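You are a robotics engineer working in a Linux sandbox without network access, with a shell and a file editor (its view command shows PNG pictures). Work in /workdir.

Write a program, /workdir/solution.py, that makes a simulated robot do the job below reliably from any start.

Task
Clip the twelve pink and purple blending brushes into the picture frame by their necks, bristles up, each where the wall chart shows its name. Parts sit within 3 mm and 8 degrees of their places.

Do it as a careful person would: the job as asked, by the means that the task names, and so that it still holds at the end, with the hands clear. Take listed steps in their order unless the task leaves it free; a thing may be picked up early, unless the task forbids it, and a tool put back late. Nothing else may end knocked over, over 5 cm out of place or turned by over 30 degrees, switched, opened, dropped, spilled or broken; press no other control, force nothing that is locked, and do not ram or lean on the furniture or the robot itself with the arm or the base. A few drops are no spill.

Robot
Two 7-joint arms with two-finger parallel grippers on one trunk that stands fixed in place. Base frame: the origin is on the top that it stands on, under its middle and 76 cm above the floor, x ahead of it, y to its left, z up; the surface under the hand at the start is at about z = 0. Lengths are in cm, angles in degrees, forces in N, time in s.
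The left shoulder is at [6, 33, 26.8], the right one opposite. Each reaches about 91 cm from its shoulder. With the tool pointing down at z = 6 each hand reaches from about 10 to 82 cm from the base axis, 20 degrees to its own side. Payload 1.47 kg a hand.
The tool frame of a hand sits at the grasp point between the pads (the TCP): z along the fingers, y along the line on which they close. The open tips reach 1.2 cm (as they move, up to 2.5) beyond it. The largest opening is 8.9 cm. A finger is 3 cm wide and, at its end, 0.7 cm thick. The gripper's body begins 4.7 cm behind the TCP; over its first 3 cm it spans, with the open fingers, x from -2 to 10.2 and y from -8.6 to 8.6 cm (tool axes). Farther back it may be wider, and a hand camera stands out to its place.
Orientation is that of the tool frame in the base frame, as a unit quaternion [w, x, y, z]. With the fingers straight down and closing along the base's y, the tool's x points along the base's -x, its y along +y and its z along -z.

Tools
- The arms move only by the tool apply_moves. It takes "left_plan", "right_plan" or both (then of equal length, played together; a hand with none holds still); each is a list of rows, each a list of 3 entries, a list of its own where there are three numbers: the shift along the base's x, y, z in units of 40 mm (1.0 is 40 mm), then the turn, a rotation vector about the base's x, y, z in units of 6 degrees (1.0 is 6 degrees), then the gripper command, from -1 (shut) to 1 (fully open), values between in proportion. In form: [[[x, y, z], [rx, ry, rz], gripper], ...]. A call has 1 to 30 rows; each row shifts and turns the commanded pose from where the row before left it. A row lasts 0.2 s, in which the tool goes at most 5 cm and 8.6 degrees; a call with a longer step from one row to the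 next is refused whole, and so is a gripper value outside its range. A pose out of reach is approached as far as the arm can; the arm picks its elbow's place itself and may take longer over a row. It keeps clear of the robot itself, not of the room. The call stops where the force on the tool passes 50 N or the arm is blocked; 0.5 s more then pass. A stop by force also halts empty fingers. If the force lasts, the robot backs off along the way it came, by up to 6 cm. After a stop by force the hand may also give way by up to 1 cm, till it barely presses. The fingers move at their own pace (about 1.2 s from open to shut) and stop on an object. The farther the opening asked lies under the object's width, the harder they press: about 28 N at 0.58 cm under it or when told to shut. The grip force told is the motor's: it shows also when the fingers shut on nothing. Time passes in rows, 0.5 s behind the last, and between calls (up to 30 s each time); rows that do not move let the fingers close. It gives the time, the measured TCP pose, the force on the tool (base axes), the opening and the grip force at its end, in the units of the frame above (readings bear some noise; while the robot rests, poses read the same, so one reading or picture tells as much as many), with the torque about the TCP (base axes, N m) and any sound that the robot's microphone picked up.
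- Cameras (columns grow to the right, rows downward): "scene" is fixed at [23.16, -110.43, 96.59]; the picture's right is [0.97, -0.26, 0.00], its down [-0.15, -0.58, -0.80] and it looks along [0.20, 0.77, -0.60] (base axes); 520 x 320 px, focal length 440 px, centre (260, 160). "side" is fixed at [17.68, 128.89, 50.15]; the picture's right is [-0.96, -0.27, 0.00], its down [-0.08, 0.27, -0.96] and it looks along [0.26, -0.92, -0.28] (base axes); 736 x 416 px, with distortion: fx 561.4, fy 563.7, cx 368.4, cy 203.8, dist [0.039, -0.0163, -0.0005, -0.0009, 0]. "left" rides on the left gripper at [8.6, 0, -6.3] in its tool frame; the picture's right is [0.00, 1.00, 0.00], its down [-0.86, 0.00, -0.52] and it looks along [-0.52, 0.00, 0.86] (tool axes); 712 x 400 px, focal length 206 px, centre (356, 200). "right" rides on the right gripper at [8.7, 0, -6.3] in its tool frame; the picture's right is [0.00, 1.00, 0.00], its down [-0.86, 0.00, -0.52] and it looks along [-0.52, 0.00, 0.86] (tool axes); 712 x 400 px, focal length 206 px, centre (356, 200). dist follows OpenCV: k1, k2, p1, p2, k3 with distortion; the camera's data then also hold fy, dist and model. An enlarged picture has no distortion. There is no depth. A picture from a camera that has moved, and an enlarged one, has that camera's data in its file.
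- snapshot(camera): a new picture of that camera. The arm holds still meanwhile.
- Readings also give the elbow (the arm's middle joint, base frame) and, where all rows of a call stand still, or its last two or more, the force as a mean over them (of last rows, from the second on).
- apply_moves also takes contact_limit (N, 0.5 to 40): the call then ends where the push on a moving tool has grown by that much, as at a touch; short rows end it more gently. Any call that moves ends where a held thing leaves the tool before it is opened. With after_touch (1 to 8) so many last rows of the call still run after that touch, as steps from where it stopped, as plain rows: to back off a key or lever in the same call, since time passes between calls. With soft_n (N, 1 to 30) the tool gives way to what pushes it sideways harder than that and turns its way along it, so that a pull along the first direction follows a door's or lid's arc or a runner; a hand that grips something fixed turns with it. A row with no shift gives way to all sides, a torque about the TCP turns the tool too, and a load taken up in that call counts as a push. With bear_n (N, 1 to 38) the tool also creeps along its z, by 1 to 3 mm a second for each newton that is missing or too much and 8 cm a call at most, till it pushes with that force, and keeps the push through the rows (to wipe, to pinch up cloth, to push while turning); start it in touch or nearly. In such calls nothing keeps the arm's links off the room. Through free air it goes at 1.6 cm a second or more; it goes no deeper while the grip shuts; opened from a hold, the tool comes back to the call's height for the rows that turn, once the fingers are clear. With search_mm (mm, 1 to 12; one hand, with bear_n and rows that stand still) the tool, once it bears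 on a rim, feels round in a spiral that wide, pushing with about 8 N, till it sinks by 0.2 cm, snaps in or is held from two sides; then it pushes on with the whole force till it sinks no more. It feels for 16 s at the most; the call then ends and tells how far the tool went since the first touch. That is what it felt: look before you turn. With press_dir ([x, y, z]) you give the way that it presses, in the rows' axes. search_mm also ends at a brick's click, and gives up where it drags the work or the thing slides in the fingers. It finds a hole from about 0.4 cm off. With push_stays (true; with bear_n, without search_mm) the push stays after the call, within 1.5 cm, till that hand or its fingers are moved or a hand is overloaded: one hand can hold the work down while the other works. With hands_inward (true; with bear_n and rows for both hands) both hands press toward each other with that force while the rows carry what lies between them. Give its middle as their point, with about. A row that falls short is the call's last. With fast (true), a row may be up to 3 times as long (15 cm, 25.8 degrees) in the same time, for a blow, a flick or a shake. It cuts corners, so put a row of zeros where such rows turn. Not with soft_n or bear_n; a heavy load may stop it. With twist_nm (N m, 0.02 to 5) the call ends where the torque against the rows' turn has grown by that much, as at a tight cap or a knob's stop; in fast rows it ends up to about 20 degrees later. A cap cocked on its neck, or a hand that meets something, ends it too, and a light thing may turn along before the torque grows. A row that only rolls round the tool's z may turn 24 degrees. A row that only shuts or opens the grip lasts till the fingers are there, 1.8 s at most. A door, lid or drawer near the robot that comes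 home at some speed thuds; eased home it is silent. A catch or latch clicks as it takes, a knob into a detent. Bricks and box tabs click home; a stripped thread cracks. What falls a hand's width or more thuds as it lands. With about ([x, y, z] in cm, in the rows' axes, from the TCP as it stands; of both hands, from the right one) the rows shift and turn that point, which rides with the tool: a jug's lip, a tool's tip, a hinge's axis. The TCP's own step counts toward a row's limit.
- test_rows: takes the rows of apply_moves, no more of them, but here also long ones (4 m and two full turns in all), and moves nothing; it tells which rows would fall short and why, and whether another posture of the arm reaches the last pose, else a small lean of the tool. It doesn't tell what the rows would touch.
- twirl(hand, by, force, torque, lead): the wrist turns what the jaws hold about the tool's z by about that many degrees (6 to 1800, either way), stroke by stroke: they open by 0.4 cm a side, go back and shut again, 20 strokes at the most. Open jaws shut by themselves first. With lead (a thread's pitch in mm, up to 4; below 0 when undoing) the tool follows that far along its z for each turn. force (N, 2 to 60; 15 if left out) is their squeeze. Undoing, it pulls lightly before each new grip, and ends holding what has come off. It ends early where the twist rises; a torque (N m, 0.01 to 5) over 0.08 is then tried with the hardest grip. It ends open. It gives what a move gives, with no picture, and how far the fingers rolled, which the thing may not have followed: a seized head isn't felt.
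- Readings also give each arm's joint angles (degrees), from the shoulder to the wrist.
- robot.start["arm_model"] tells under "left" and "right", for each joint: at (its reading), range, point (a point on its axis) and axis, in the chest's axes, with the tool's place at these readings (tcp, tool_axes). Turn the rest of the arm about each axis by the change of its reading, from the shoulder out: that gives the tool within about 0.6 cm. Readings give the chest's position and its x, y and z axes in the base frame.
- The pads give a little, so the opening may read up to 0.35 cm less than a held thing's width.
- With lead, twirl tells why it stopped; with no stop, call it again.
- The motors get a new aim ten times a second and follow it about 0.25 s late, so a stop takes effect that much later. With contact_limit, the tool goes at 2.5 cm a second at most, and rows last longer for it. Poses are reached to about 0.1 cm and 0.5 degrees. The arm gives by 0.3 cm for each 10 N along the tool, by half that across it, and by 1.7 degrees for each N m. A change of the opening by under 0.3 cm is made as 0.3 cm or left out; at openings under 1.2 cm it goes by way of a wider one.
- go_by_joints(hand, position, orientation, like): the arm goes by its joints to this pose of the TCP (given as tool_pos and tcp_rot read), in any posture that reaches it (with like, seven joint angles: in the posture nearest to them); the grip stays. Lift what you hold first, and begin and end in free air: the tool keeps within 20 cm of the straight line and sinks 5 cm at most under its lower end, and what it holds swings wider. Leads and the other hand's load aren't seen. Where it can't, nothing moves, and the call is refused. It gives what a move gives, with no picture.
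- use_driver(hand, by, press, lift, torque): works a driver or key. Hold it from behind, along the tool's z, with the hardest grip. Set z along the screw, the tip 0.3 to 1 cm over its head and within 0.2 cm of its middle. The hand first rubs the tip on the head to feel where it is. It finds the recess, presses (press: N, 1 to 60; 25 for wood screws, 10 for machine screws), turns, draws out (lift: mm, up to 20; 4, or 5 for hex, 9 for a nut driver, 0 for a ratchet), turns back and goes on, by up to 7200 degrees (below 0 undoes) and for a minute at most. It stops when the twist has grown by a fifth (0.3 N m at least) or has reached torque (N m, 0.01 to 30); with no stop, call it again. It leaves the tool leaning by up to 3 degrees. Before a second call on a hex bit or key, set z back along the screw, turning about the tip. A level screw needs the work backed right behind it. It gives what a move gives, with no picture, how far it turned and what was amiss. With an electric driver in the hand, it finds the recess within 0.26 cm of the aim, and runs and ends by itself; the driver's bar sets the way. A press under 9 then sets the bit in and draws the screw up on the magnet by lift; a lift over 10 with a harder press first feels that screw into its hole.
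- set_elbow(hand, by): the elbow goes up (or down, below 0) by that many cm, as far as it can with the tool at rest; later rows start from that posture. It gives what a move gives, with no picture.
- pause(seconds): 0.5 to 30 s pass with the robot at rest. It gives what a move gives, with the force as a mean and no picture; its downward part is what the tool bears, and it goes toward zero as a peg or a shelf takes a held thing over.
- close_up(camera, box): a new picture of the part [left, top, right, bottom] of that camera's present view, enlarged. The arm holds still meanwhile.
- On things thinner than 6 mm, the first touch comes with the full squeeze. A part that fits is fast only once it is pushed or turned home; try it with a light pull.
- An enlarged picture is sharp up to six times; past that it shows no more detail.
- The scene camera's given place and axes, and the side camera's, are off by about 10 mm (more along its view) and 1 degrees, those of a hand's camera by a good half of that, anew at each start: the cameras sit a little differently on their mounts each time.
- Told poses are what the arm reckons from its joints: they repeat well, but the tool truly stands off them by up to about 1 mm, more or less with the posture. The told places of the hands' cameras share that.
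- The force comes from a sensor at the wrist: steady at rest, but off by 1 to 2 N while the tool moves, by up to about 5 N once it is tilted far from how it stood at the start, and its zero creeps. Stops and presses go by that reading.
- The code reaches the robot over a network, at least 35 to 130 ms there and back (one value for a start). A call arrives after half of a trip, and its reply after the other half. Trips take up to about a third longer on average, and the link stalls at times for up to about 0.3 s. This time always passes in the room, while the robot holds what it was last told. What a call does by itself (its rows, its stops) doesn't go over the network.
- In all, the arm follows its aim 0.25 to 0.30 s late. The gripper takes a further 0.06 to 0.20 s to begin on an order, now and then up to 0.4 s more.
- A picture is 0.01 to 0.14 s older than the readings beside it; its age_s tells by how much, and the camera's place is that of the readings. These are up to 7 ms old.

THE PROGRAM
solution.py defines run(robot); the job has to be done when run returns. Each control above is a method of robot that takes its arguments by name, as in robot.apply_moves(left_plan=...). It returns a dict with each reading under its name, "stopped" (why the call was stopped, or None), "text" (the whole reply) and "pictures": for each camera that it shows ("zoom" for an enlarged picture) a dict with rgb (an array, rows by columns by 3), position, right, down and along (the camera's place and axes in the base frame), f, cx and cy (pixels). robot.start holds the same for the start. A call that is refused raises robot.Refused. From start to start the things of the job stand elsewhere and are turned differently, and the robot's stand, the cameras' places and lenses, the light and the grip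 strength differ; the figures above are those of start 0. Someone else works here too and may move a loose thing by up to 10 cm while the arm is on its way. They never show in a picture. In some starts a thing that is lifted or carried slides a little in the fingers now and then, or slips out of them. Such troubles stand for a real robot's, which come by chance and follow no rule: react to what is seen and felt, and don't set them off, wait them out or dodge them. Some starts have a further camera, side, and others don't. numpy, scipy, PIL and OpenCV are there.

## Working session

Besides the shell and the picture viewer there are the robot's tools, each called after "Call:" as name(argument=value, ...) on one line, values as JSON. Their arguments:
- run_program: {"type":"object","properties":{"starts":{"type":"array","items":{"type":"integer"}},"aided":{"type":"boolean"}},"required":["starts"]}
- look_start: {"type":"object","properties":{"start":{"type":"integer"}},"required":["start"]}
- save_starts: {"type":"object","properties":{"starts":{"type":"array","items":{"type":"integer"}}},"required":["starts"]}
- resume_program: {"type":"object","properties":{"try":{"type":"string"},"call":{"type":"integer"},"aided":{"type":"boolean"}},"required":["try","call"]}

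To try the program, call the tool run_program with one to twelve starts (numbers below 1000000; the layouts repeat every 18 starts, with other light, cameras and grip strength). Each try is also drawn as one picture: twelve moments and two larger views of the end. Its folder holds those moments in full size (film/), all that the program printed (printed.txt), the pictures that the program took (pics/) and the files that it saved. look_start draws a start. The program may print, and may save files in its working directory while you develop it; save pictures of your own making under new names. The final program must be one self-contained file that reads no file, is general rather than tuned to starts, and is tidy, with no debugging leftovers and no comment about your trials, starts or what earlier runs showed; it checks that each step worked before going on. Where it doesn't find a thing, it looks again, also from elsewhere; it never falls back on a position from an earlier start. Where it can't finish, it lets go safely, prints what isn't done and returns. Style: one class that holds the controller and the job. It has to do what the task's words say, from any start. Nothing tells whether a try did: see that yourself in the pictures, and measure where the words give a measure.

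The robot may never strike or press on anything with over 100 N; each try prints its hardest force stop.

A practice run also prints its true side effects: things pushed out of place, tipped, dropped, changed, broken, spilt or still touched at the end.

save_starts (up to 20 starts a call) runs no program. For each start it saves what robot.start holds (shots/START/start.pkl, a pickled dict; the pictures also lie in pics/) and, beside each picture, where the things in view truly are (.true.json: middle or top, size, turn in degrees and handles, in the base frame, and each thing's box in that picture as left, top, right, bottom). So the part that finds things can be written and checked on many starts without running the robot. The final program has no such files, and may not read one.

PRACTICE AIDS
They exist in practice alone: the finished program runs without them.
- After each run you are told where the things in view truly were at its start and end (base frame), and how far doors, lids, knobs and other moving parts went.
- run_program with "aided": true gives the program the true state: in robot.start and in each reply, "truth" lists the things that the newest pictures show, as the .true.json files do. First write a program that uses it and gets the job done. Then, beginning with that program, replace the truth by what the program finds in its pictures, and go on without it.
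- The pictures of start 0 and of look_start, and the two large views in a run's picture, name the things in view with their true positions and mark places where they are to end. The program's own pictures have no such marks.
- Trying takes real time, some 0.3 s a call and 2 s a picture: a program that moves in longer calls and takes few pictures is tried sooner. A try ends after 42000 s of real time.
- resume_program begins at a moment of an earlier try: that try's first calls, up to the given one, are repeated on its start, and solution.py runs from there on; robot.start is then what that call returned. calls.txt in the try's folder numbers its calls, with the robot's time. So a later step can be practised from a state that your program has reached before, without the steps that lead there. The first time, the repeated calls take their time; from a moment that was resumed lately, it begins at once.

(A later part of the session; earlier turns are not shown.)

View /workdir/tmp/scene0.png

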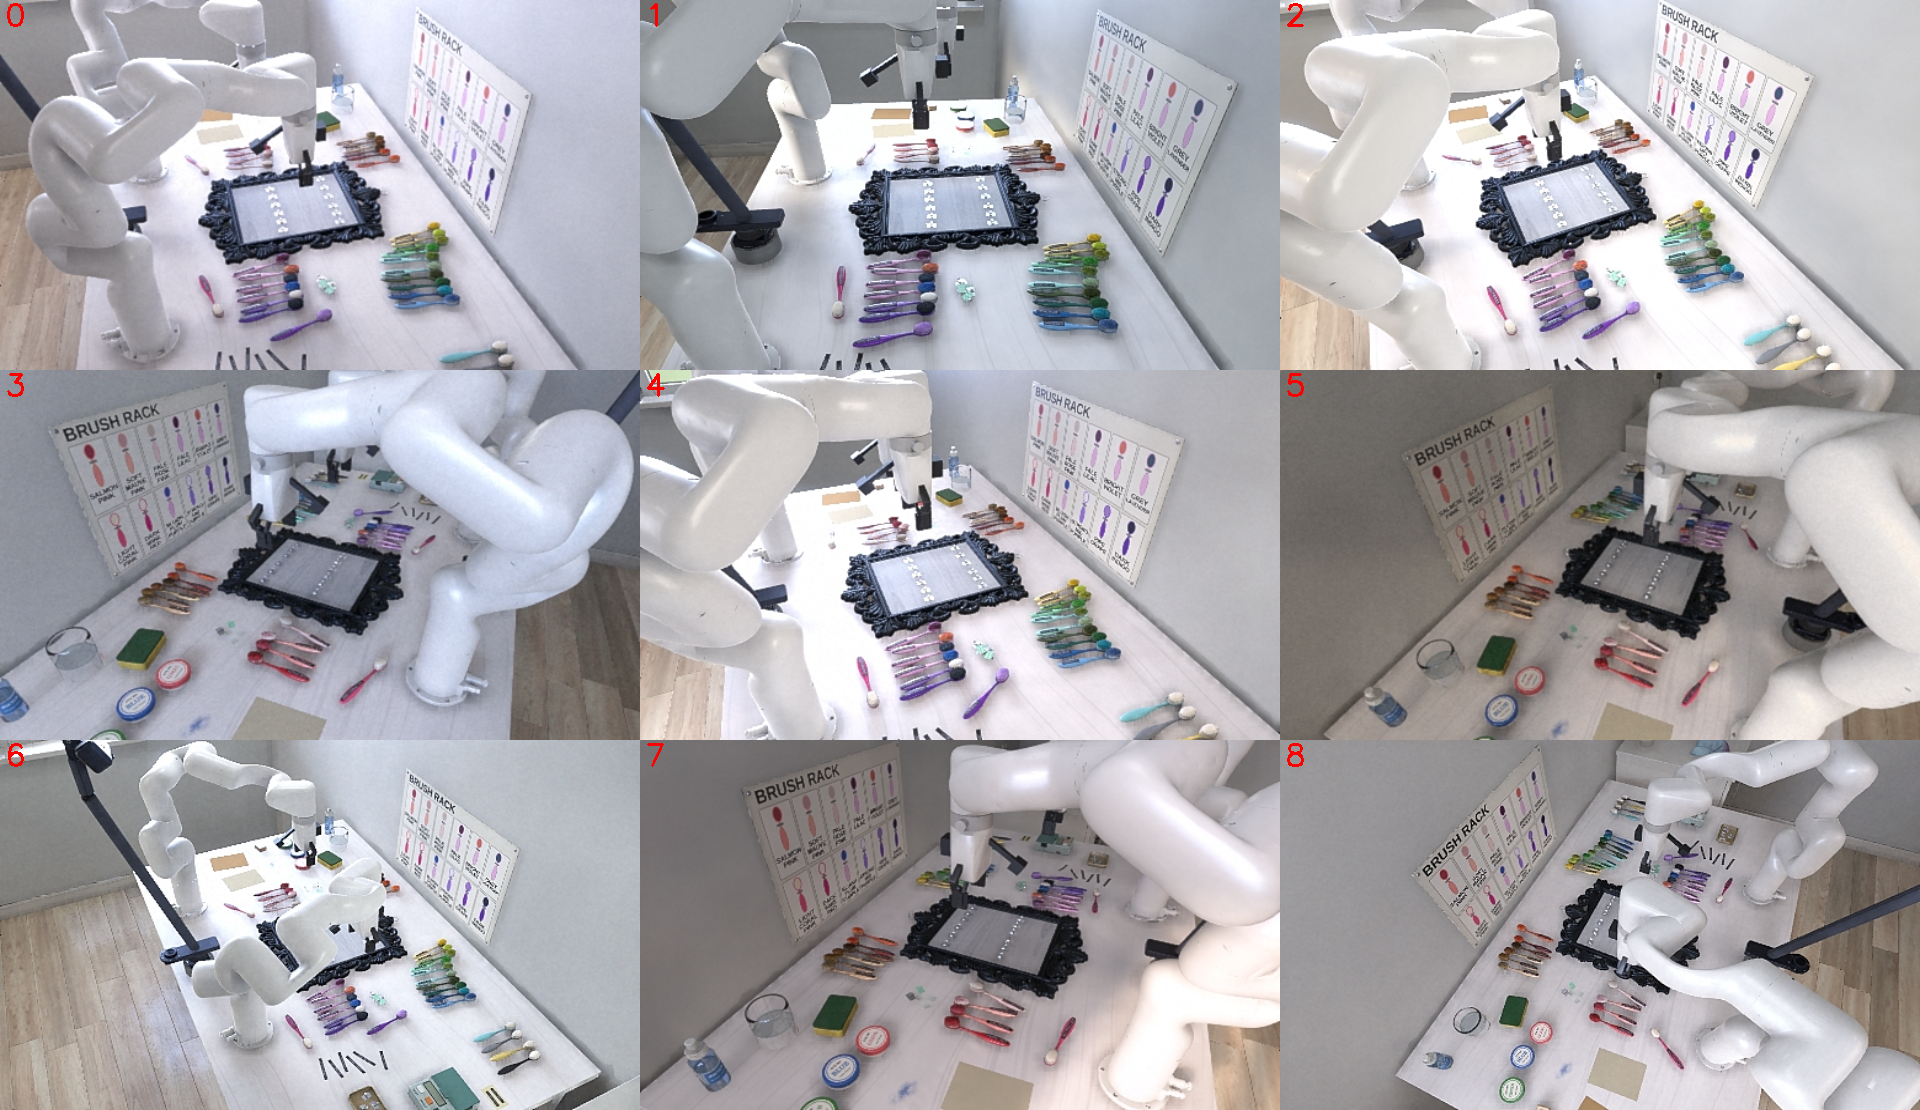

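View /workdir/tmp/scene1.png

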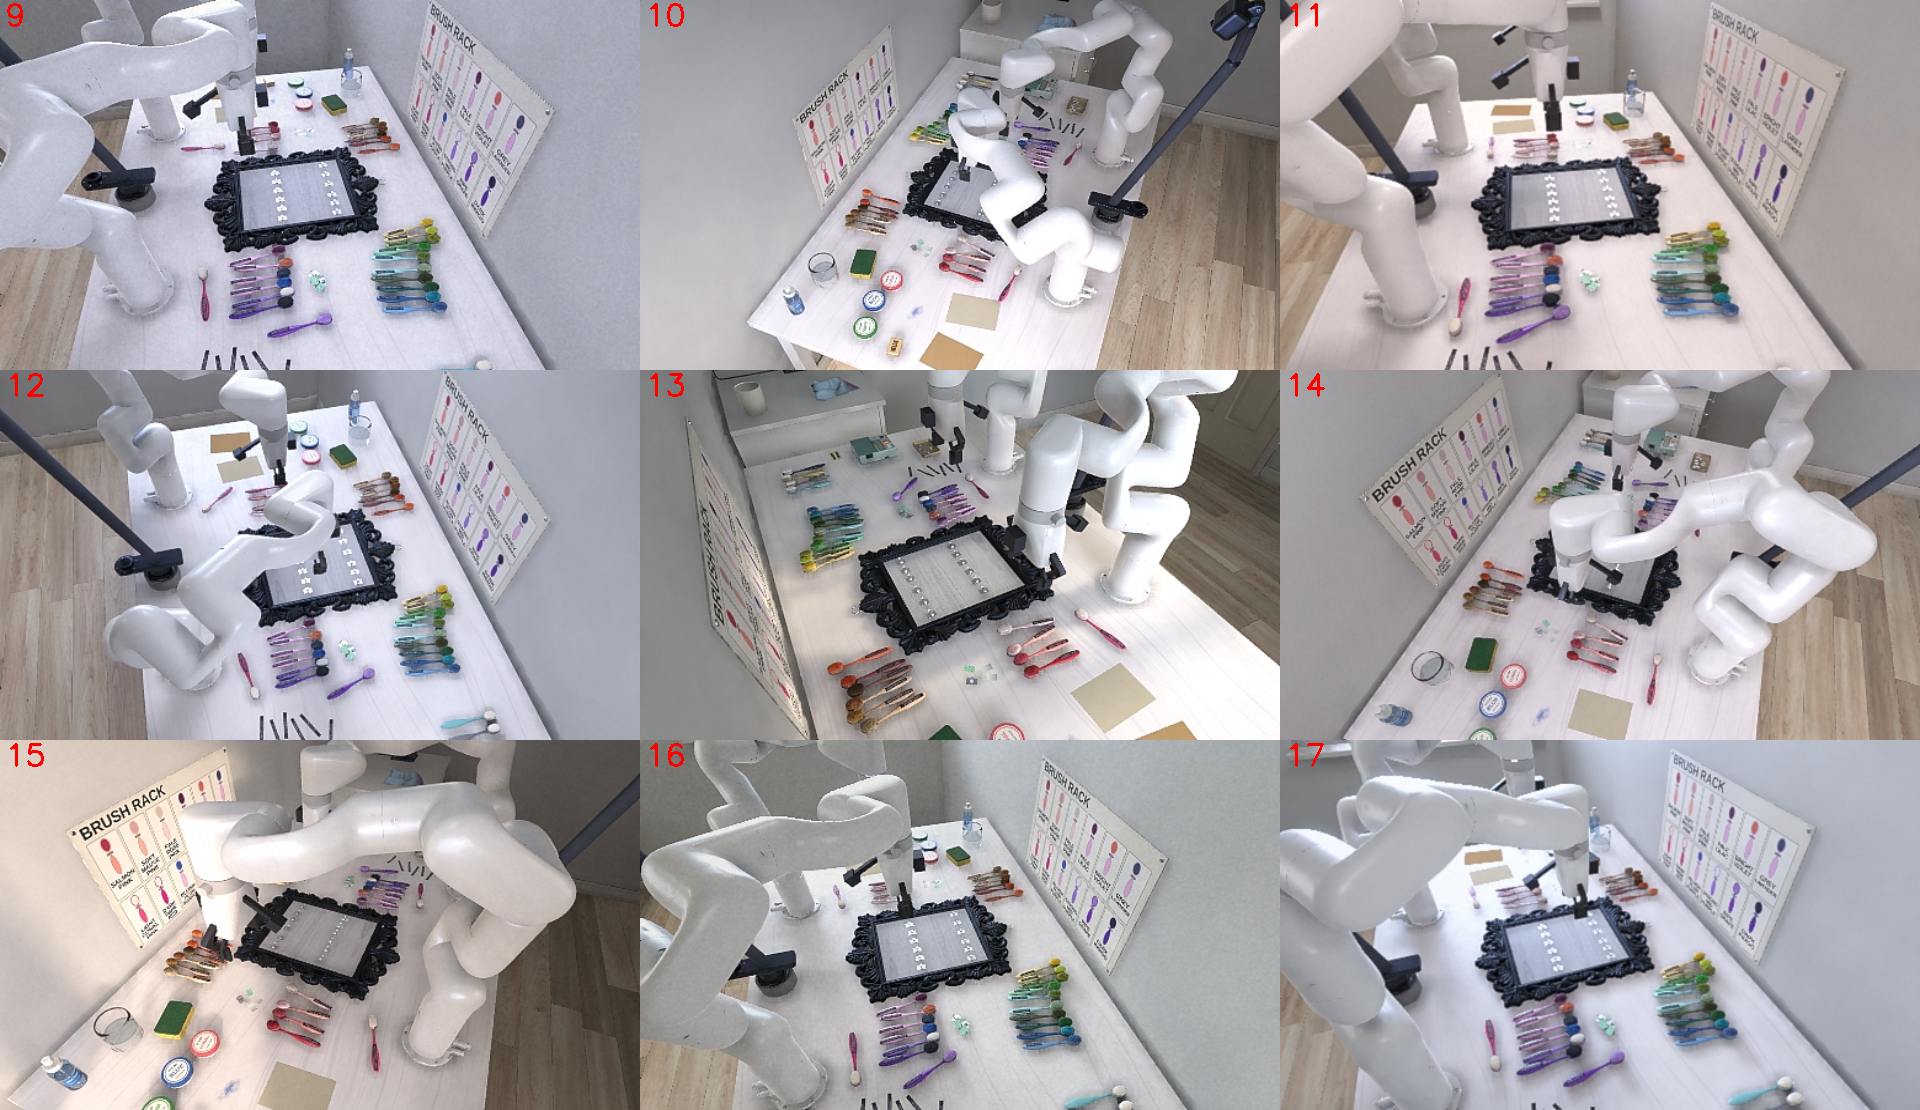

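View /workdir/tmp/left0.png

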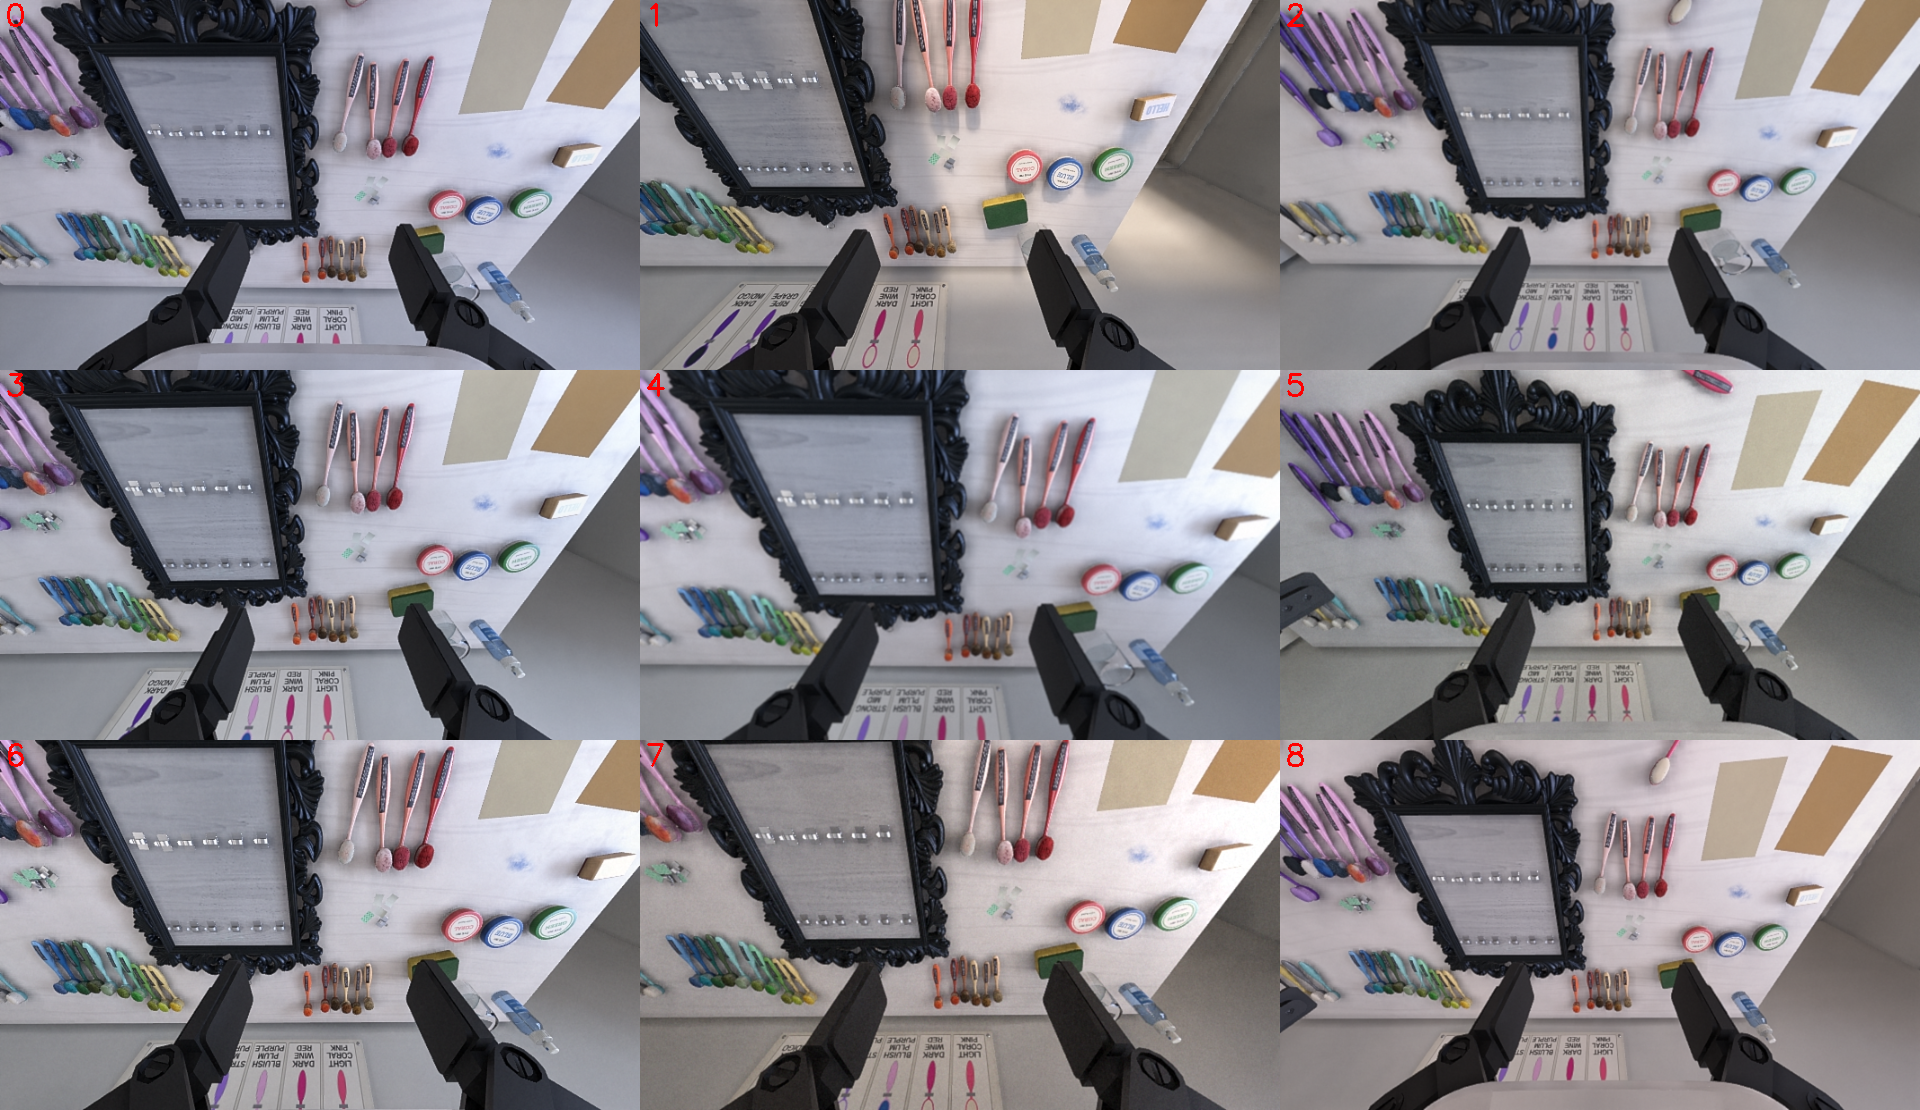

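Call:
look_start(start=1)

```text
clock: 0.0
left_tool_pos: [47.38, 46.73, 29.14]
left_tcp_rot: [0.0, 0.0, 1.0, 0.001]
left_force: [0.0, 0.0, 0.0]
left_wrist_torque: [0.0, 0.0, 0.0]
left_opening: 8.88
left_grasp_force: 0.0
left_joint angles: [-49.5, -9.5, 28.9, 115.5, 4.7, 72.9, 157.7]
left_elbow: [7.69, 31.09, 56.49]
right_tool_pos: [39.03, 2.78, 34.01]
right_tcp_rot: [0.002, 0.0, 1.0, -0.001]
right_force: [0.0, 0.0, 0.0]
right_wrist_torque: [0.0, 0.0, 0.0]
right_opening: 8.88
right_grasp_force: 0.1
right_joint angles: [53.3, 1.6, -6.1, 96.7, 0.0, 81.7, -132.7]
right_elbow: [10.01, -28.51, 55.9]
chest position: [0.0, 0.0, 26.81]
chest axes: [[1.0, -0.0002, 0.0], [0.0002, 1.0, 0.0], [0.0, 0.0, 1.0]]
pictures: runs/002_start1/pics/000_scene.png, runs/002_start1/pics/000_right.png, runs/002_start1/pics/000_left.png, runs/002_start1/pics/000_side.png
```

View /workdir/runs/002_start1/pics/000_right.png

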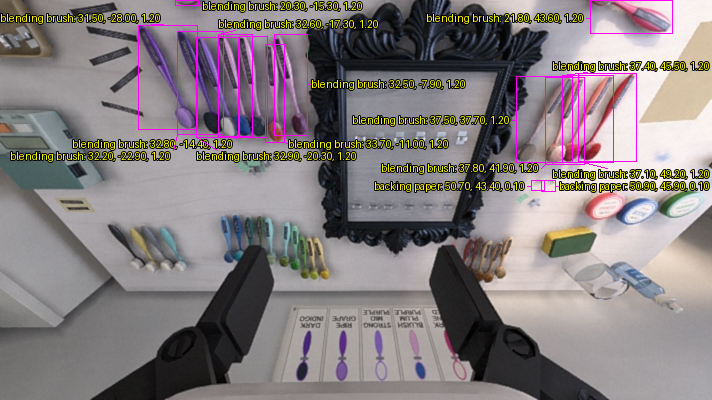

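```bash
cd /workdir; ls -R runs | head -30; python3 -c "
import json,glob
names={}
for f in glob.glob('shots/*/pics/*.true.json'):
    t=json.load(open(f))
    for k in t: names.setdefault('KEY '+k,1)
    for x in t['things']:
        names.setdefault(x['name'],(f,x))
for k,v in names.items(): print(k,v)
"
```

```text
runs:
002_start1

runs/002_start1:
pics

runs/002_start1/pics:
000_left.json
000_left.png
000_right.json
000_right.png
000_scene.json
000_scene.png
000_side.json
000_side.png
KEY time_s 1
KEY things 1
blending brush ('shots/3/pics/000_side.true.json', {'name': 'blending brush', 'centre': [37.4, 40.5, 1.2], 'size': [14.9, 2.4, 2.4], 'yaw': -1.0, 'tilt': 0, 'foot_top_z': [0.0, 2.4], 'box': [251, 212, 312, 224]})
sixth lower clip tongue ('shots/3/pics/000_side.true.json', {'name': 'sixth lower clip tongue', 'centre': [40.4, -0.7, 1.6], 'moves': 'turns', 'axis': [-1.0, 0.02, 0.0], 'pivot': [40.4, -0.1, 1.1], 'now': -0.0, 'shut_open': [0.0, 28.0]})
fifth lower clip tongue ('shots/3/pics/000_side.true.json', {'name': 'fifth lower clip tongue', 'centre': [40.7, 2.9, 1.6], 'moves': 'turns', 'axis': [-1.0, -0.03, 0.0], 'pivot': [40.7, 3.5, 1.1], 'now': -0.0, 'shut_open': [0.0, 28.0]})
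sixth upper clip tongue ('shots/3/pics/000_side.true.json', {'name': 'sixth upper clip tongue', 'centre': [55.7, -1.3, 1.6], 'moves': 'turns', 'axis': [-1.0, 0.01, 0.0], 'pivot': [55.7, -0.6, 1.1], 'now': -0.0, 'shut_open': [0.0, 28.0]})
loose clip tongue ('shots/3/pics/000_side.true.json', {'name': 'loose clip tongue', 'centre': [45.7, -20.5, 0.7], 'moves': 'turns', 'axis': [0.86, 0.51, 0.0], 'pivot': [46.0, -21.0, 0.2], 'now': -0.0, 'shut_open': [0.0, 28.0], 'box': [378, 311, 389, 316]})
fourth lower clip tongue ('shots/8/pics/000_side.true.json', {'name': 'fourth lower clip tongue', 'centre': [40.6, 1.6, 1.6], 'moves': 'turns', 'axis': [-1.0, 0.0, 0.0], 'pivot': [40.6, 2.2, 1.1], 'now': -0.0, 'shut_open': [0.0, 28.0]})
first lower clip tongue ('shots/9/pics/000_side.true.json', {'name': 'first lower clip tongue', 'centre': [40.4, 3.4, 1.6], 'moves': 'turns', 'axis': [-1.0, 0.01, 0.0], 'pivot': [40.4, 4.0, 1.1], 'now': -0.0, 'shut_open': [0.0, 28.0]})
second lower clip tongue ('shots/9/pics/000_side.true.json', {'name': 'second lower clip tongue', 'centre': [40.5, -0.5, 1.6], 'moves': 'turns', 'axis': [-1.0, 0.03, 0.0], 'pivot': [40.5, 0.1, 1.1], 'now': -0.0, 'shut_open': [0.0, 28.0]})
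third lower clip tongue ('shots/9/pics/000_side.true.json', {'name': 'third lower clip tongue', 'centre': [40.5, -4.5, 1.6], 'moves': 'turns', 'axis': [-1.0, 0.0, 0.0], 'pivot': [40.5, -3.8, 1.1], 'now': -0.0, 'shut_open': [0.0, 28.0]})
backing paper ('shots/13/pics/000_side.true.json', {'name': 'backing paper', 'centre': [50.7, 38.4, 0.1], 'corners': [[52.0, 39.0, 0.1], [49.6, 39.3, 0.3], [49.5, 37.7, 0.3], [51.8, 37.5, 0.1]], 'top_z': 0.3, 'own_corners': [[49.6, 39.3, 0.3], [49.5, 37.7, 0.3], [51.8, 37.5, 0.1], [52.0, 39.0, 0.1]], 'lies_open': 1.0, 'box': [239, 300, 258, 307]})
adhesive clip ('shots/6/pics/000_side.true.json', {'name': 'adhesive clip', 'centre': [45.6, -35.4, 0.1], 'size': [1.6, 2.4, 0.1], 'yaw': 121.0, 'tilt': 0, 'foot_top_z': [0.0, 0.2], 'box': [386, 300, 401, 310]})
fifth upper clip tongue ('shots/15/pics/000_side.true.json', {'name': 'fifth upper clip tongue', 'centre': [55.9, 2.4, 1.6], 'moves': 'turns', 'axis': [-1.0, 0.02, 0.0], 'pivot': [55.9, 3.0, 1.1], 'now': -0.0, 'shut_open': [0.0, 28.0]})
fourth upper clip tongue ('shots/15/pics/000_side.true.json', {'name': 'fourth upper clip tongue', 'centre': [55.8, 5.8, 1.6], 'moves': 'turns', 'axis': [-1.0, 0.03, 0.0], 'pivot': [55.8, 6.5, 1.1], 'now': -0.0, 'shut_open': [0.0, 28.0]})
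first upper clip tongue ('shots/4/pics/000_side.true.json', {'name': 'first upper clip tongue', 'centre': [55.8, 14.4, 1.6], 'moves': 'turns', 'axis': [-1.0, -0.04, 0.0], 'pivot': [55.7, 15.0, 1.1], 'now': -0.0, 'shut_open': [0.0, 28.0]})
```

```bash
cd /workdir; cat > base.txt <<'EOF'
import numpy as np, cv2, pickle, time
from scipy.spatial.transform import Rotation as Rot

DOWN = Rot.from_quat([0, 1, 0, 0])
def ori(yaw=0, pitch=0, roll=0):
    return Rot.from_euler('z', yaw, degrees=True) * Rot.from_euler('y', pitch, degrees=True) * Rot.from_euler('x', roll, degrees=True) * DOWN

class Ex:
    def __init__(s, robot):
        s.r = robot; s.st = dict(robot.start); s.g = {h: np.clip(s.st[h+'_opening']/8.88*2-1,-1,1) for h in ('left','right')}; s.n = 0
    def pose(s, h):
        q = s.st[h + '_tcp_rot']
        return np.array(s.st[h + '_tool_pos']), Rot.from_quat([q[1], q[2], q[3], q[0]])
    def upd(s, o):
        s.st.update({k: v for k, v in o.items()}); return o
    def go(s, h, p=None, R=None, g=None, step=4.0, rstep=8., tail=0, **kw):
        p0, R0 = s.pose(h)
        p = p0 if p is None else np.array(p, float); R = R0 if R is None else R
        if g is not None: s.g[h] = g
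        rv = (R * R0.inv()).as_rotvec(degrees=True)
        n = int(max(1, np.ceil(np.linalg.norm(p - p0) / step), np.ceil(np.linalg.norm(rv) / rstep)))
        rows = [[list((p - p0) / n / 4), list(rv / n / 6), float(s.g[h])]] * n + [[[0,0,0],[0,0,0],float(s.g[h])]]*tail
        while rows:
            o = s.upd(s.r.apply_moves(**{h + '_plan': rows[:30]}, **kw)); rows = rows[30:]
            if o['stopped']: print('STOP', o['stopped']); break
        return o
    def rep(s, h, tag=''):
        p, R = s.pose(h)
        print(tag, h, 't', s.st['clock'], 'p', p, 'ypr', np.round((R*DOWN.inv()).as_euler('ZYX', degrees=True),2), 'F', s.st[h+'_force'], 'T', s.st[h+'_wrist_torque'], 'op', s.st[h+'_opening'], s.st[h+'_grasp_force'])
    def save(s, name, pic):
        cv2.imwrite(name + '.png', pic['rgb'][..., ::-1]); pickle.dump(pic, open(name + '.pkl', 'wb'))
    def snap(s, cam, name):
        o = s.r.snapshot(camera=cam); s.last = o
        s.save(name, o['pictures'][cam]); return o['pictures'][cam]
    def zoom(s, cam, box, name):
        o = s.r.close_up(camera=cam, box=[int(round(b)) for b in box]); s.last = o
        p = o['pictures']['zoom']; s.save(name, p); return p
    def px(s, h, P):
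        p, R = s.pose(h)
        c = p + R.apply([8.65, 0, -6.3]); d = R.inv().apply(np.array(P) - c)
        x, y, z = d @ [0, 1, 0], d @ [-.856, 0, -.517], d @ [-.517, 0, .856]
        return np.array([356 + 206.5 * x / z, 200 + 206.5 * y / z])
    def zat(s, h, P, w, name, hh=None):
        u = s.px(h, P); hh = hh or w * 400 / 712
        return s.zoom(h, [max(0,u[0] - w / 2), max(0,u[1] - hh / 2), min(712,u[0] + w / 2), min(400,u[1] + hh / 2)], name)
EOF
cat base.txt > solution.py; cat >> solution.py <<'EOF'
def run(robot):
    e = Ex(robot)
    o = e.go('right', [40, -5.7, 12], ori(), g=1); print(o['text']); print(o.keys(), o['pictures'].keys())
    e.snap('right', 'a0'); print(e.last['text'])
    p = e.zat('right', [40.4, -5.7, 1.2], 118, 'a1'); print(e.last['text'], p['rgb'].shape)
    e.go('right', [40, -4, 5], ori())
    p = e.zat('right', [40.4, -5.7, 1.2], 80, 'a2', 80); print(p['rgb'].shape, p['f'])
    p = e.zat('right', [55.7, -6.3, 1.2], 80, 'a3'); print(p['rgb'].shape, p['f'])
    e.go('right', [30, -5.7, 8], ori(pitch=-25))
    e.snap('right', 'a4')
    p = e.zat('right', [40.4, -5.7, 1.2], 60, 'a5'); print(p['rgb'].shape, p['f'])
    e.go('right', [45, -5.7, 14], ori())
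    e.go('right', [45, -25, 14], ori(pitch=20))
    e.snap('right', 'a6')
    p = e.zat('right', [32.8, -24.4, 1.2], 240, 'a7', 240); print(p['rgb'].shape, p['f'])
    p = e.zat('right', [45.7, -25.5, 0.7], 100, 'a8'); print(p['rgb'].shape, p['f'])
    e.go('right', [45, -5, 28], ori(pitch=-45))
    e.snap('right', 'a9')
    e.rep('right')
EOF
```

```text
(no output)
```

Call:
run_program(starts=[0], aided=true)

```text
start 0: the program ran to its end; ended at 11 s after 16 calls; force stops 0; side effects: none; picture: runs/003_start0/film.png
truly, at the start (base frame, cm): blending brush middle [37.4, 35.5, 1.2], turned -1.0 degrees; blending brush middle [37.8, 31.9, 1.2], turned 8.0 degrees; blending brush middle [36.6, 27.6, 1.2], turned -11.0 degrees; blending brush middle [32.5, -17.9, 1.2], turned 9.0 degrees; blending brush middle [33.7, -21.0, 1.2], turned -5.0 degrees; blending brush middle [32.8, -24.4, 1.2], turned -1.0 degrees; blending brush middle [20.8, 33.1, 1.2], turned -66.0 degrees; blending brush middle [19.6, -24.1, 1.2], turned -77.0 degrees; blending brush middle [32.6, -27.3, 1.2], turned 1.0 degrees; blending brush middle [32.9, -30.3, 1.2], turned 5.0 degrees; blending brush middle [37.8, -38.5, 1.2], turned 14.0 degrees; blending brush middle [32.2, -32.9, 1.2], turned 4.0 degrees; sixth lower clip tongue middle [40.4, -5.7, 1.6], turned to -0.0 degrees (shut 0.0, open 28.0); first lower clip tongue middle [40.4, 13.4, 1.6], turned to -0.0 degrees (shut 0.0, open 28.0); fifth lower clip tongue middle [40.7, -2.1, 1.6], turned to -0.0 degrees (shut 0.0, open 28.0); loose clip tongue middle [45.7, -25.5, 0.7], turned to -0.0 degrees (shut 0.0, open 28.0)
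truly, at the end (base frame, cm): blending brush middle [37.4, 35.5, 1.2], turned -1.0 degrees; blending brush middle [37.8, 31.9, 1.2], turned 8.0 degrees; blending brush middle [36.6, 27.6, 1.2], turned -11.0 degrees; blending brush middle [32.5, -17.9, 1.2], turned 9.0 degrees; blending brush middle [33.7, -21.0, 1.2], turned -5.0 degrees; blending brush middle [32.8, -24.4, 1.2], turned -1.0 degrees; blending brush middle [20.8, 33.1, 1.2], turned -66.0 degrees; blending brush middle [19.6, -24.1, 1.2], turned -77.0 degrees; blending brush middle [32.6, -27.3, 1.2], turned 1.0 degrees; blending brush middle [32.9, -30.3, 1.2], turned 5.0 degrees; blending brush middle [37.8, -38.5, 1.2], turned 14.0 degrees; blending brush middle [32.2, -32.9, 1.2], turned 4.0 degrees; sixth lower clip tongue middle [40.4, -5.7, 1.6], turned to -0.0 degrees (shut 0.0, open 28.0); fifth lower clip tongue middle [40.7, -2.1, 1.6], turned to -0.0 degrees (shut 0.0, open 28.0); first lower clip tongue middle [40.4, 13.4, 1.6], turned to -0.0 degrees (shut 0.0, open 28.0); fourth lower clip tongue middle [40.6, 1.6, 1.6], turned to -0.0 degrees (shut 0.0, open 28.0)
truly, parts that move: sixth lower clip tongue turns from 0 (shut) to 28 (open) degrees: -0 at the start, -0 to -0 on the way, -0 at the end; first lower clip tongue turns from 0 (shut) to 28 (open) degrees: -0 at the start, -0 to -0 on the way, -0 at the end; fifth lower clip tongue turns from 0 (shut) to 28 (open) degrees: -0 at the start, -0 to -0 on the way, -0 at the end; loose clip tongue turns from 0 (shut) to 28 (open) degrees: -0 at the start, -0 to -0 on the way, -0 at the end; fourth lower clip tongue turns from 0 (shut) to 28 (open) degrees: -0 at the start, -0 to -0 on the way, -0 at the end; third lower clip tongue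 turns from 0 (shut) to 28 (open) degrees: -0 at the start, -0 to -0 on the way, -0 at the end; sixth upper clip tongue turns from 0 (shut) to 28 (open) degrees: -0 at the start, -0 to -0 on the way, -0 at the end; loose clip tongue turns from 0 (shut) to 28 (open) degrees: -0 at the start, -0 to -0 on the way, -0 at the end
clock: 1.6
left_tool_pos: [40.07, 23.13, 26.78]
left_tcp_rot: [0.0, 0.001, 1.0, 0.0]
left_force: [-0.1, 0.0, -0.1]
left_wrist_torque: [0.0, -0.02, 0.0]
left_opening: 8.88
left_grasp_force: 0.0
left_joint angles: [70.2, -34.9, -43.6, 132.3, -24.1, 75.8, -141.6]
left_elbow: [4.8, 47.1, 52.99]
right_tool_pos: [40.03, -5.74, 11.98]
right_tcp_rot: [-0.001, 0.001, 1.0, -0.001]
right_force: [0.5, 0.2, 0.3]
right_wrist_torque: [-0.02, 0.07, 0.01]
right_opening: 8.88
right_grasp_force: 0.1
right_joint angles: [70.0, 3.2, -31.4, 133.1, 2.4, 44.4, -143.0]
right_elbow: [10.69, -28.21, 55.79]
right joints allow a turn about the tool's z of: [320.0, -30.0]
chest position: [0.01, -0.01, 26.78]
chest axes: [[1.0, 0.0, 0.0], [0.0, 1.0, 0.0], [0.0, 0.0, 1.0]]
dict_keys(['stopped', 'text', 'clock', 'left_tool_pos', 'left_tcp_rot', 'left_force', 'left_wrist_torque', 'left_opening', 'left_grasp_force', 'left_joint angles', 'left_elbow', 'right_tool_pos', 'right_tcp_rot', 'right_force', 'right_wrist_torque', 'right_opening', 'right_grasp_force', 'right_joint angles', 'right_elbow', "right joints allow a turn about the tool's z of", 'chest position', 'chest axes', 'truth', 'pictures']) dict_keys([])
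taken
6.03 times; it has an f, cx and cy of its own (400, 712, 3)
(400, 712, 3) 1032.7
(400, 712, 3) 1835.9
(400, 712, 3) 2450.9
(400, 712, 3) 384.3
(400, 712, 3) 1449.4
 right t 10.5 p [45.04 -5.11 27.93] ypr [ -0.45 -44.92   0.19] F [0.4, 0.3, -0.2] T [-0.04, 0.03, -0.02] op 8.88 0.1
```

```bash
cd /workdir; ls -R runs/003_start0 | head -80; cat runs/003_start0/calls.txt; cat > mont.py <<'EOF'
import sys,cv2,numpy as np
def mont(files,out,cols=2,scale=1.0):
    ims=[]
    for f in files:
        im=cv2.imread(f) if isinstance(f,str) else f.copy()
        if scale!=1: im=cv2.resize(im,None,fx=scale,fy=scale,interpolation=cv2.INTER_AREA if scale<1 else cv2.INTER_CUBIC)
        if isinstance(f,str): cv2.putText(im,f.split('/')[-1][:-4],(4,16),0,0.55,(0,0,255),1)
        ims.append(im)
    H=max(i.shape[0] for i in ims);W=max(i.shape[1] for i in ims)
    rows=(len(ims)+cols-1)//cols
    o=np.zeros((rows*H,cols*W,3),np.uint8)
    for k,i in enumerate(ims): o[k//cols*H:k//cols*H+i.shape[0],k%cols*W:k%cols*W+i.shape[1]]=i
    cv2.imwrite(out,o)
if __name__=='__main__':
    mont(sys.argv[4:],sys.argv[1],int(sys.argv[2]),float(sys.argv[3]))
EOF
python3 mont.py tmp/m.png 2 1 $(find runs/003_start0 -name 'a?.png' | sort)
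```

```text
runs/003_start0:
a0.pkl
a0.png
a1.pkl
a1.png
a2.pkl
a2.png
a3.pkl
a3.png
a4.pkl
a4.png
a5.pkl
a5.png
a6.pkl
a6.png
a7.pkl
a7.png
a8.pkl
a8.png
a9.pkl
a9.png
calls.txt
film
film.png
pics
printed.txt
solution.py

runs/003_start0/film:
00_0s.png
01_0s.png
02_0s.png
03_6s.png
04_6s.png
05_6s.png
06_6s.png
07_6s.png
08_6s.png
09_11s.png
10_11s.png
11_11s.png

runs/003_start0/pics:
000_left.json
000_left.png
000_right.json
000_right.png
000_scene.json
000_scene.png
000_side.json
000_side.png
002_right.json
002_right.png
003_zoom.json
003_zoom.png
005_zoom.json
005_zoom.png
006_zoom.json
006_zoom.png
008_right.json
008_right.png
009_zoom.json
009_zoom.png
013_right.json
013_right.png
014_zoom.json
014_zoom.png
015_zoom.json
015_zoom.png
017_right.json
017_right.png
1 1.6 s apply_moves
2 1.6 s snapshot
3 1.7 s close_up
4 2.7 s apply_moves
5 2.8 s close_up
6 2.8 s close_up
7 4.3 s apply_moves
8 4.5 s snapshot
9 4.6 s close_up
10 6.3 s apply_moves
11 7.9 s apply_moves
12 8.0 s snapshot
13 8.0 s close_up
14 8.1 s close_up
15 10.5 s apply_moves
16 10.5 s snapshot
```

View /workdir/tmp/m.png

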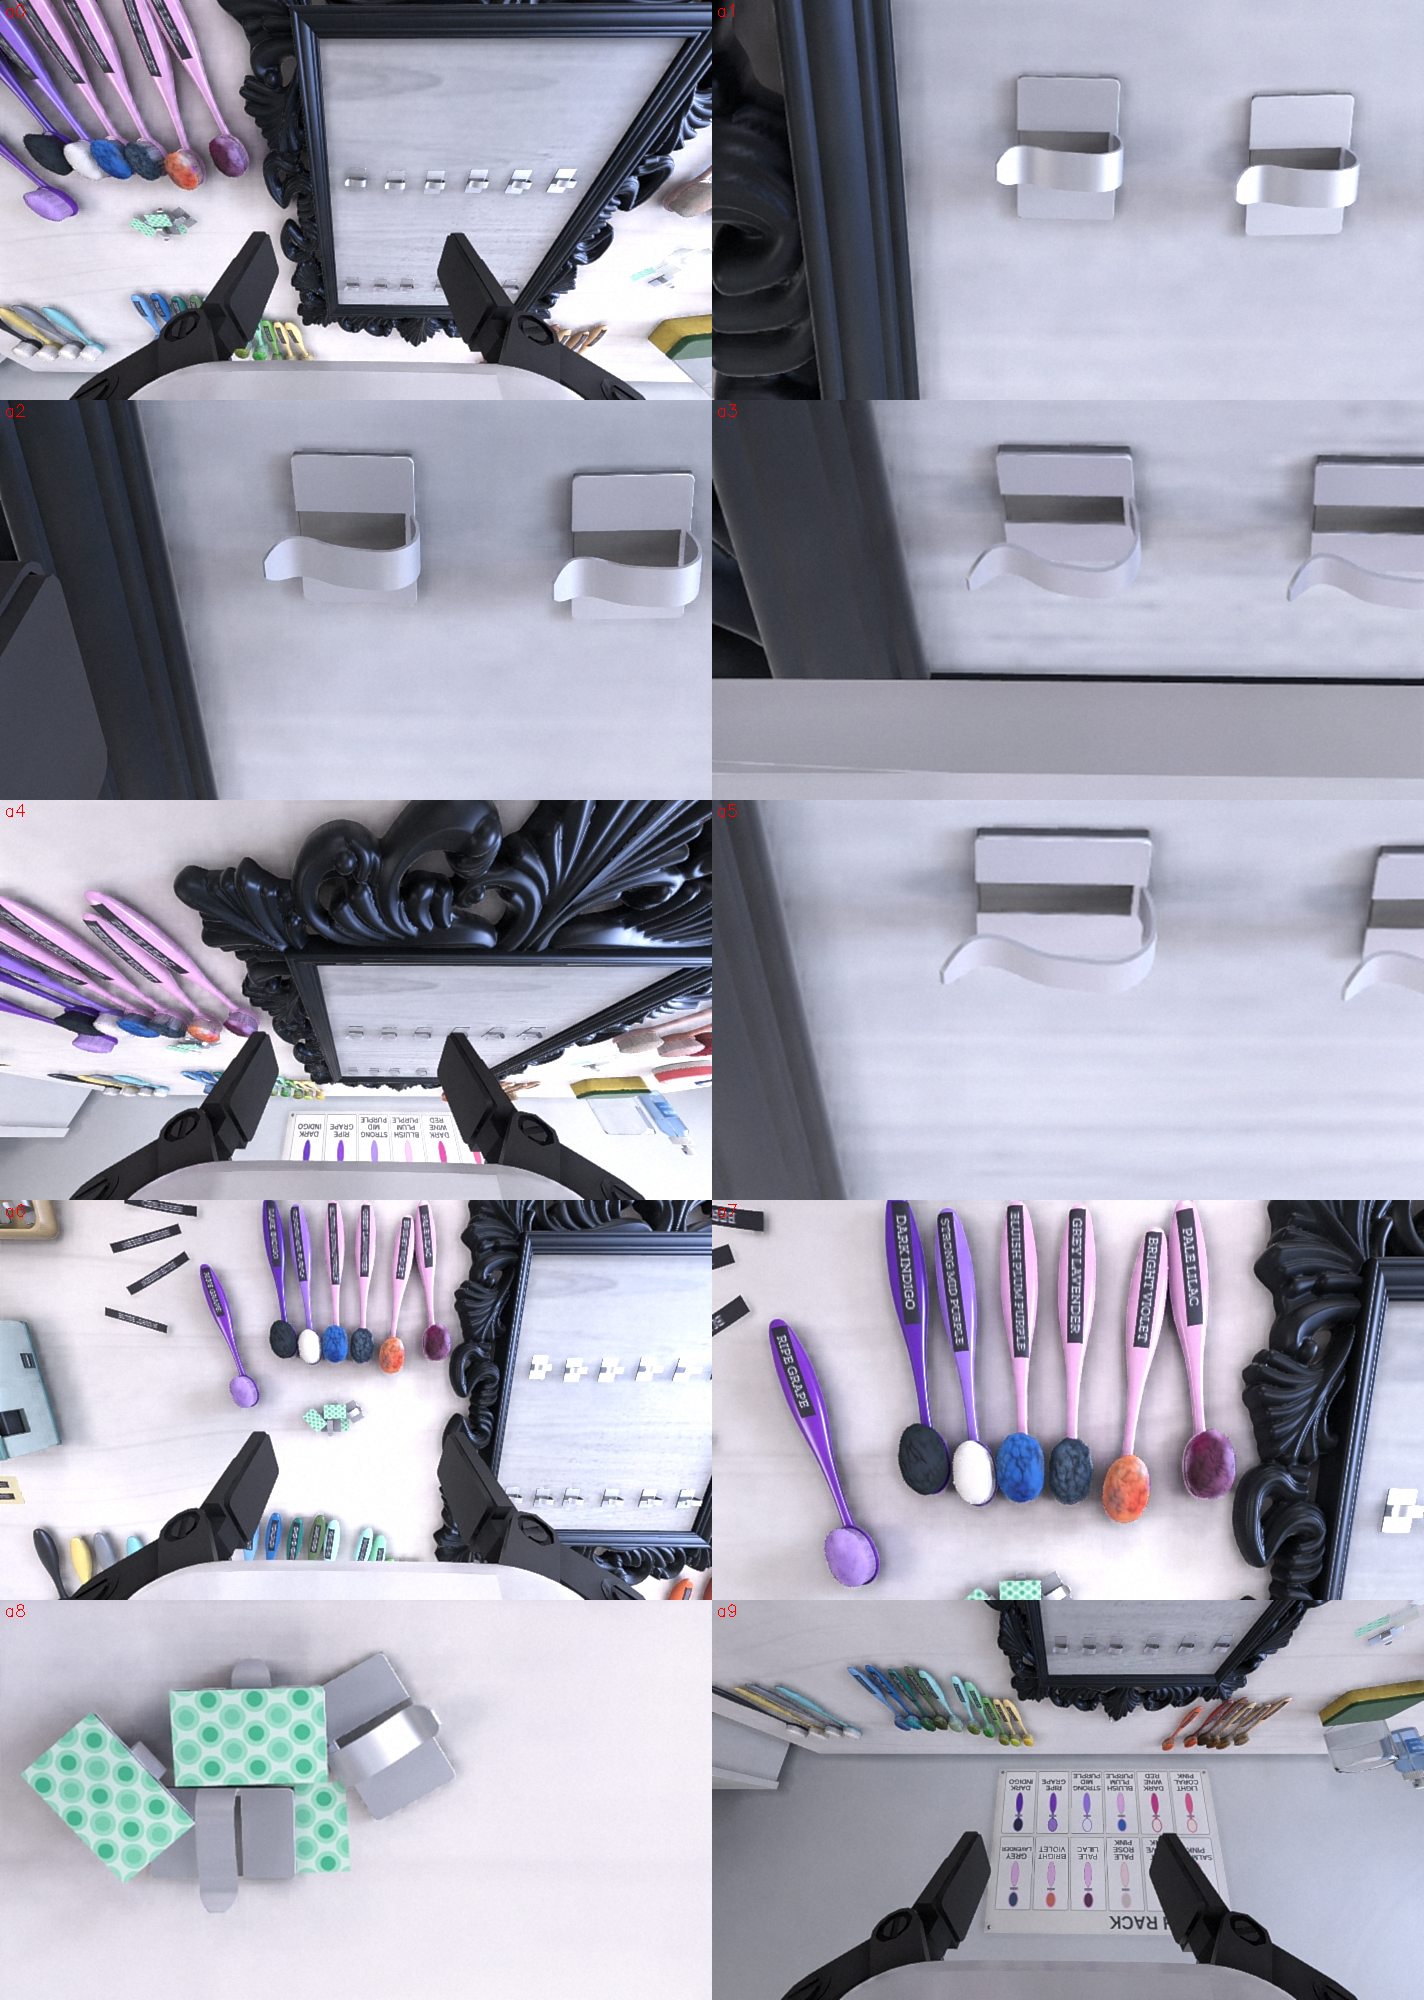

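View /workdir/runs/003_start0/film.png

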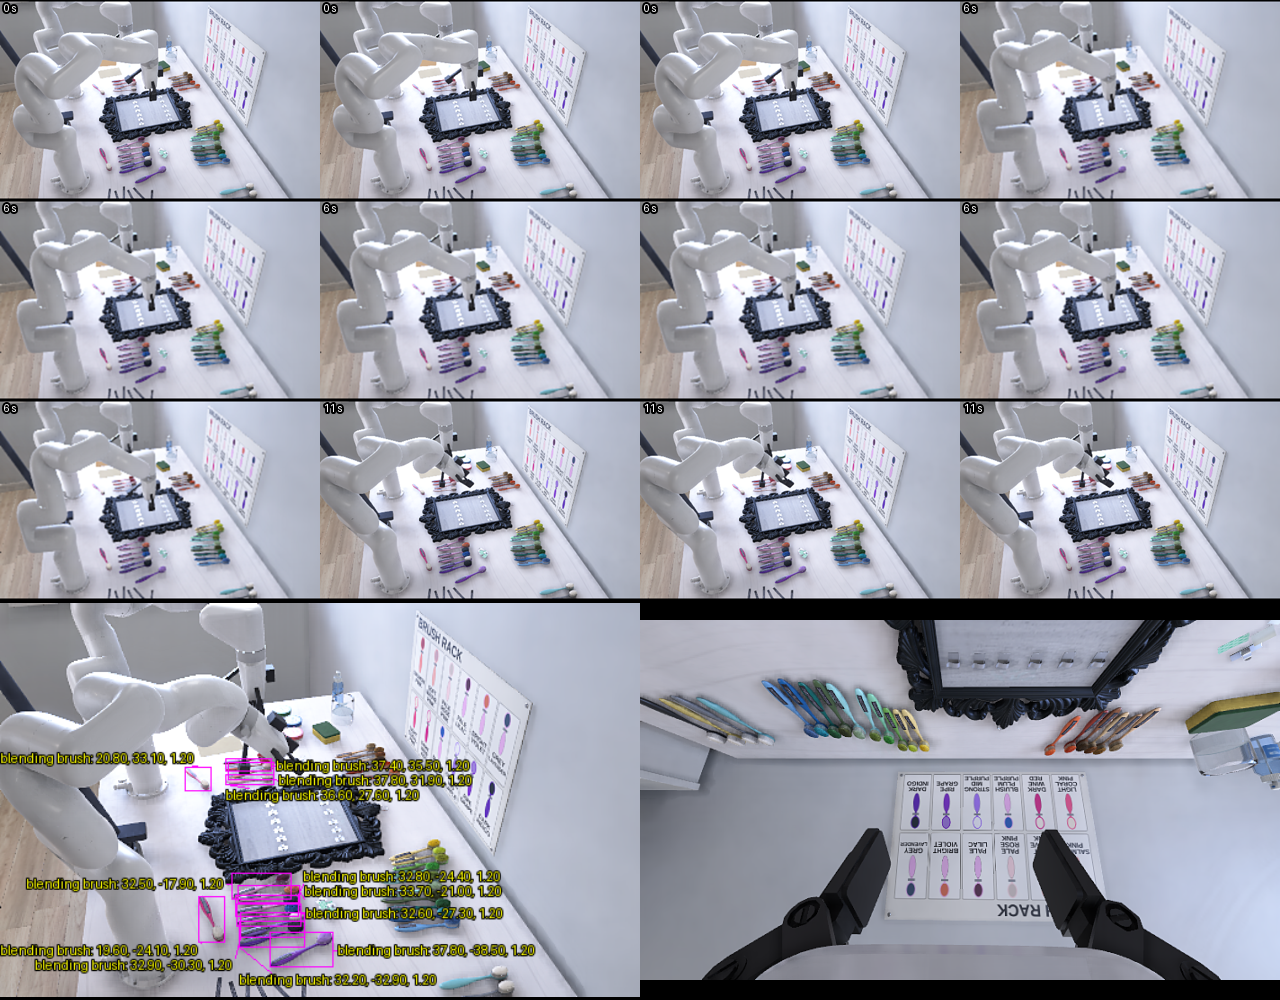

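```bash
cd /workdir; cat base.txt > solution.py; cat >> solution.py <<'EOF'
def run(robot):
    e = Ex(robot)
    e.go('left', [40, 40, 28], ori())
    e.go('right', [50, 3, 26], ori(pitch=-45))
    e.snap('right', 'a0')
    e.zoom('right', [200,150,520,330], 'a1')
    e.zoom('right', [300,170,420,238], 'a2')
    # side view of the lone brush
    e.go('right', [38, -25, 20], ori())
    e.go('right', [36.3, -33, 12], ori(yaw=-30))
    e.rep('right')
    e.go('right', [36.3, -33, 8], ori(yaw=-76, pitch=-30))
    e.rep('right')
    e.snap('right', 'a3')
    e.zat('right', [37.8,-38.5,1.2], 260, 'a4')
    e.go('right', [33.3, -21, 9], ori(yaw=-76, pitch=-30))
    e.zat('right', [37.8,-38.5,1.2], 140, 'a5')
    e.go('right', [44, -38, 14], ori(yaw=14, pitch=25))
    e.zat('right', [37.8,-38.5,1.2], 330, 'a6')
    # side view of lone brush at left
    e.go('left', [33, 27, 16], ori())
    e.rep('left')
    e.go('left', [33, 22, 8], ori(yaw=79, pitch=-40))
    e.rep('left')
    e.snap('left', 'a7')
    e.zat('left', [36.6,27.6,1.2], 260, 'a8')
    e.go('left', [33, 10, 9], ori(yaw=79, pitch=-40))
    e.zat('left', [36.6,27.6,1.2], 130, 'a9')
    print(e.last['truth'])
EOF
```

```text
(no output)
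```

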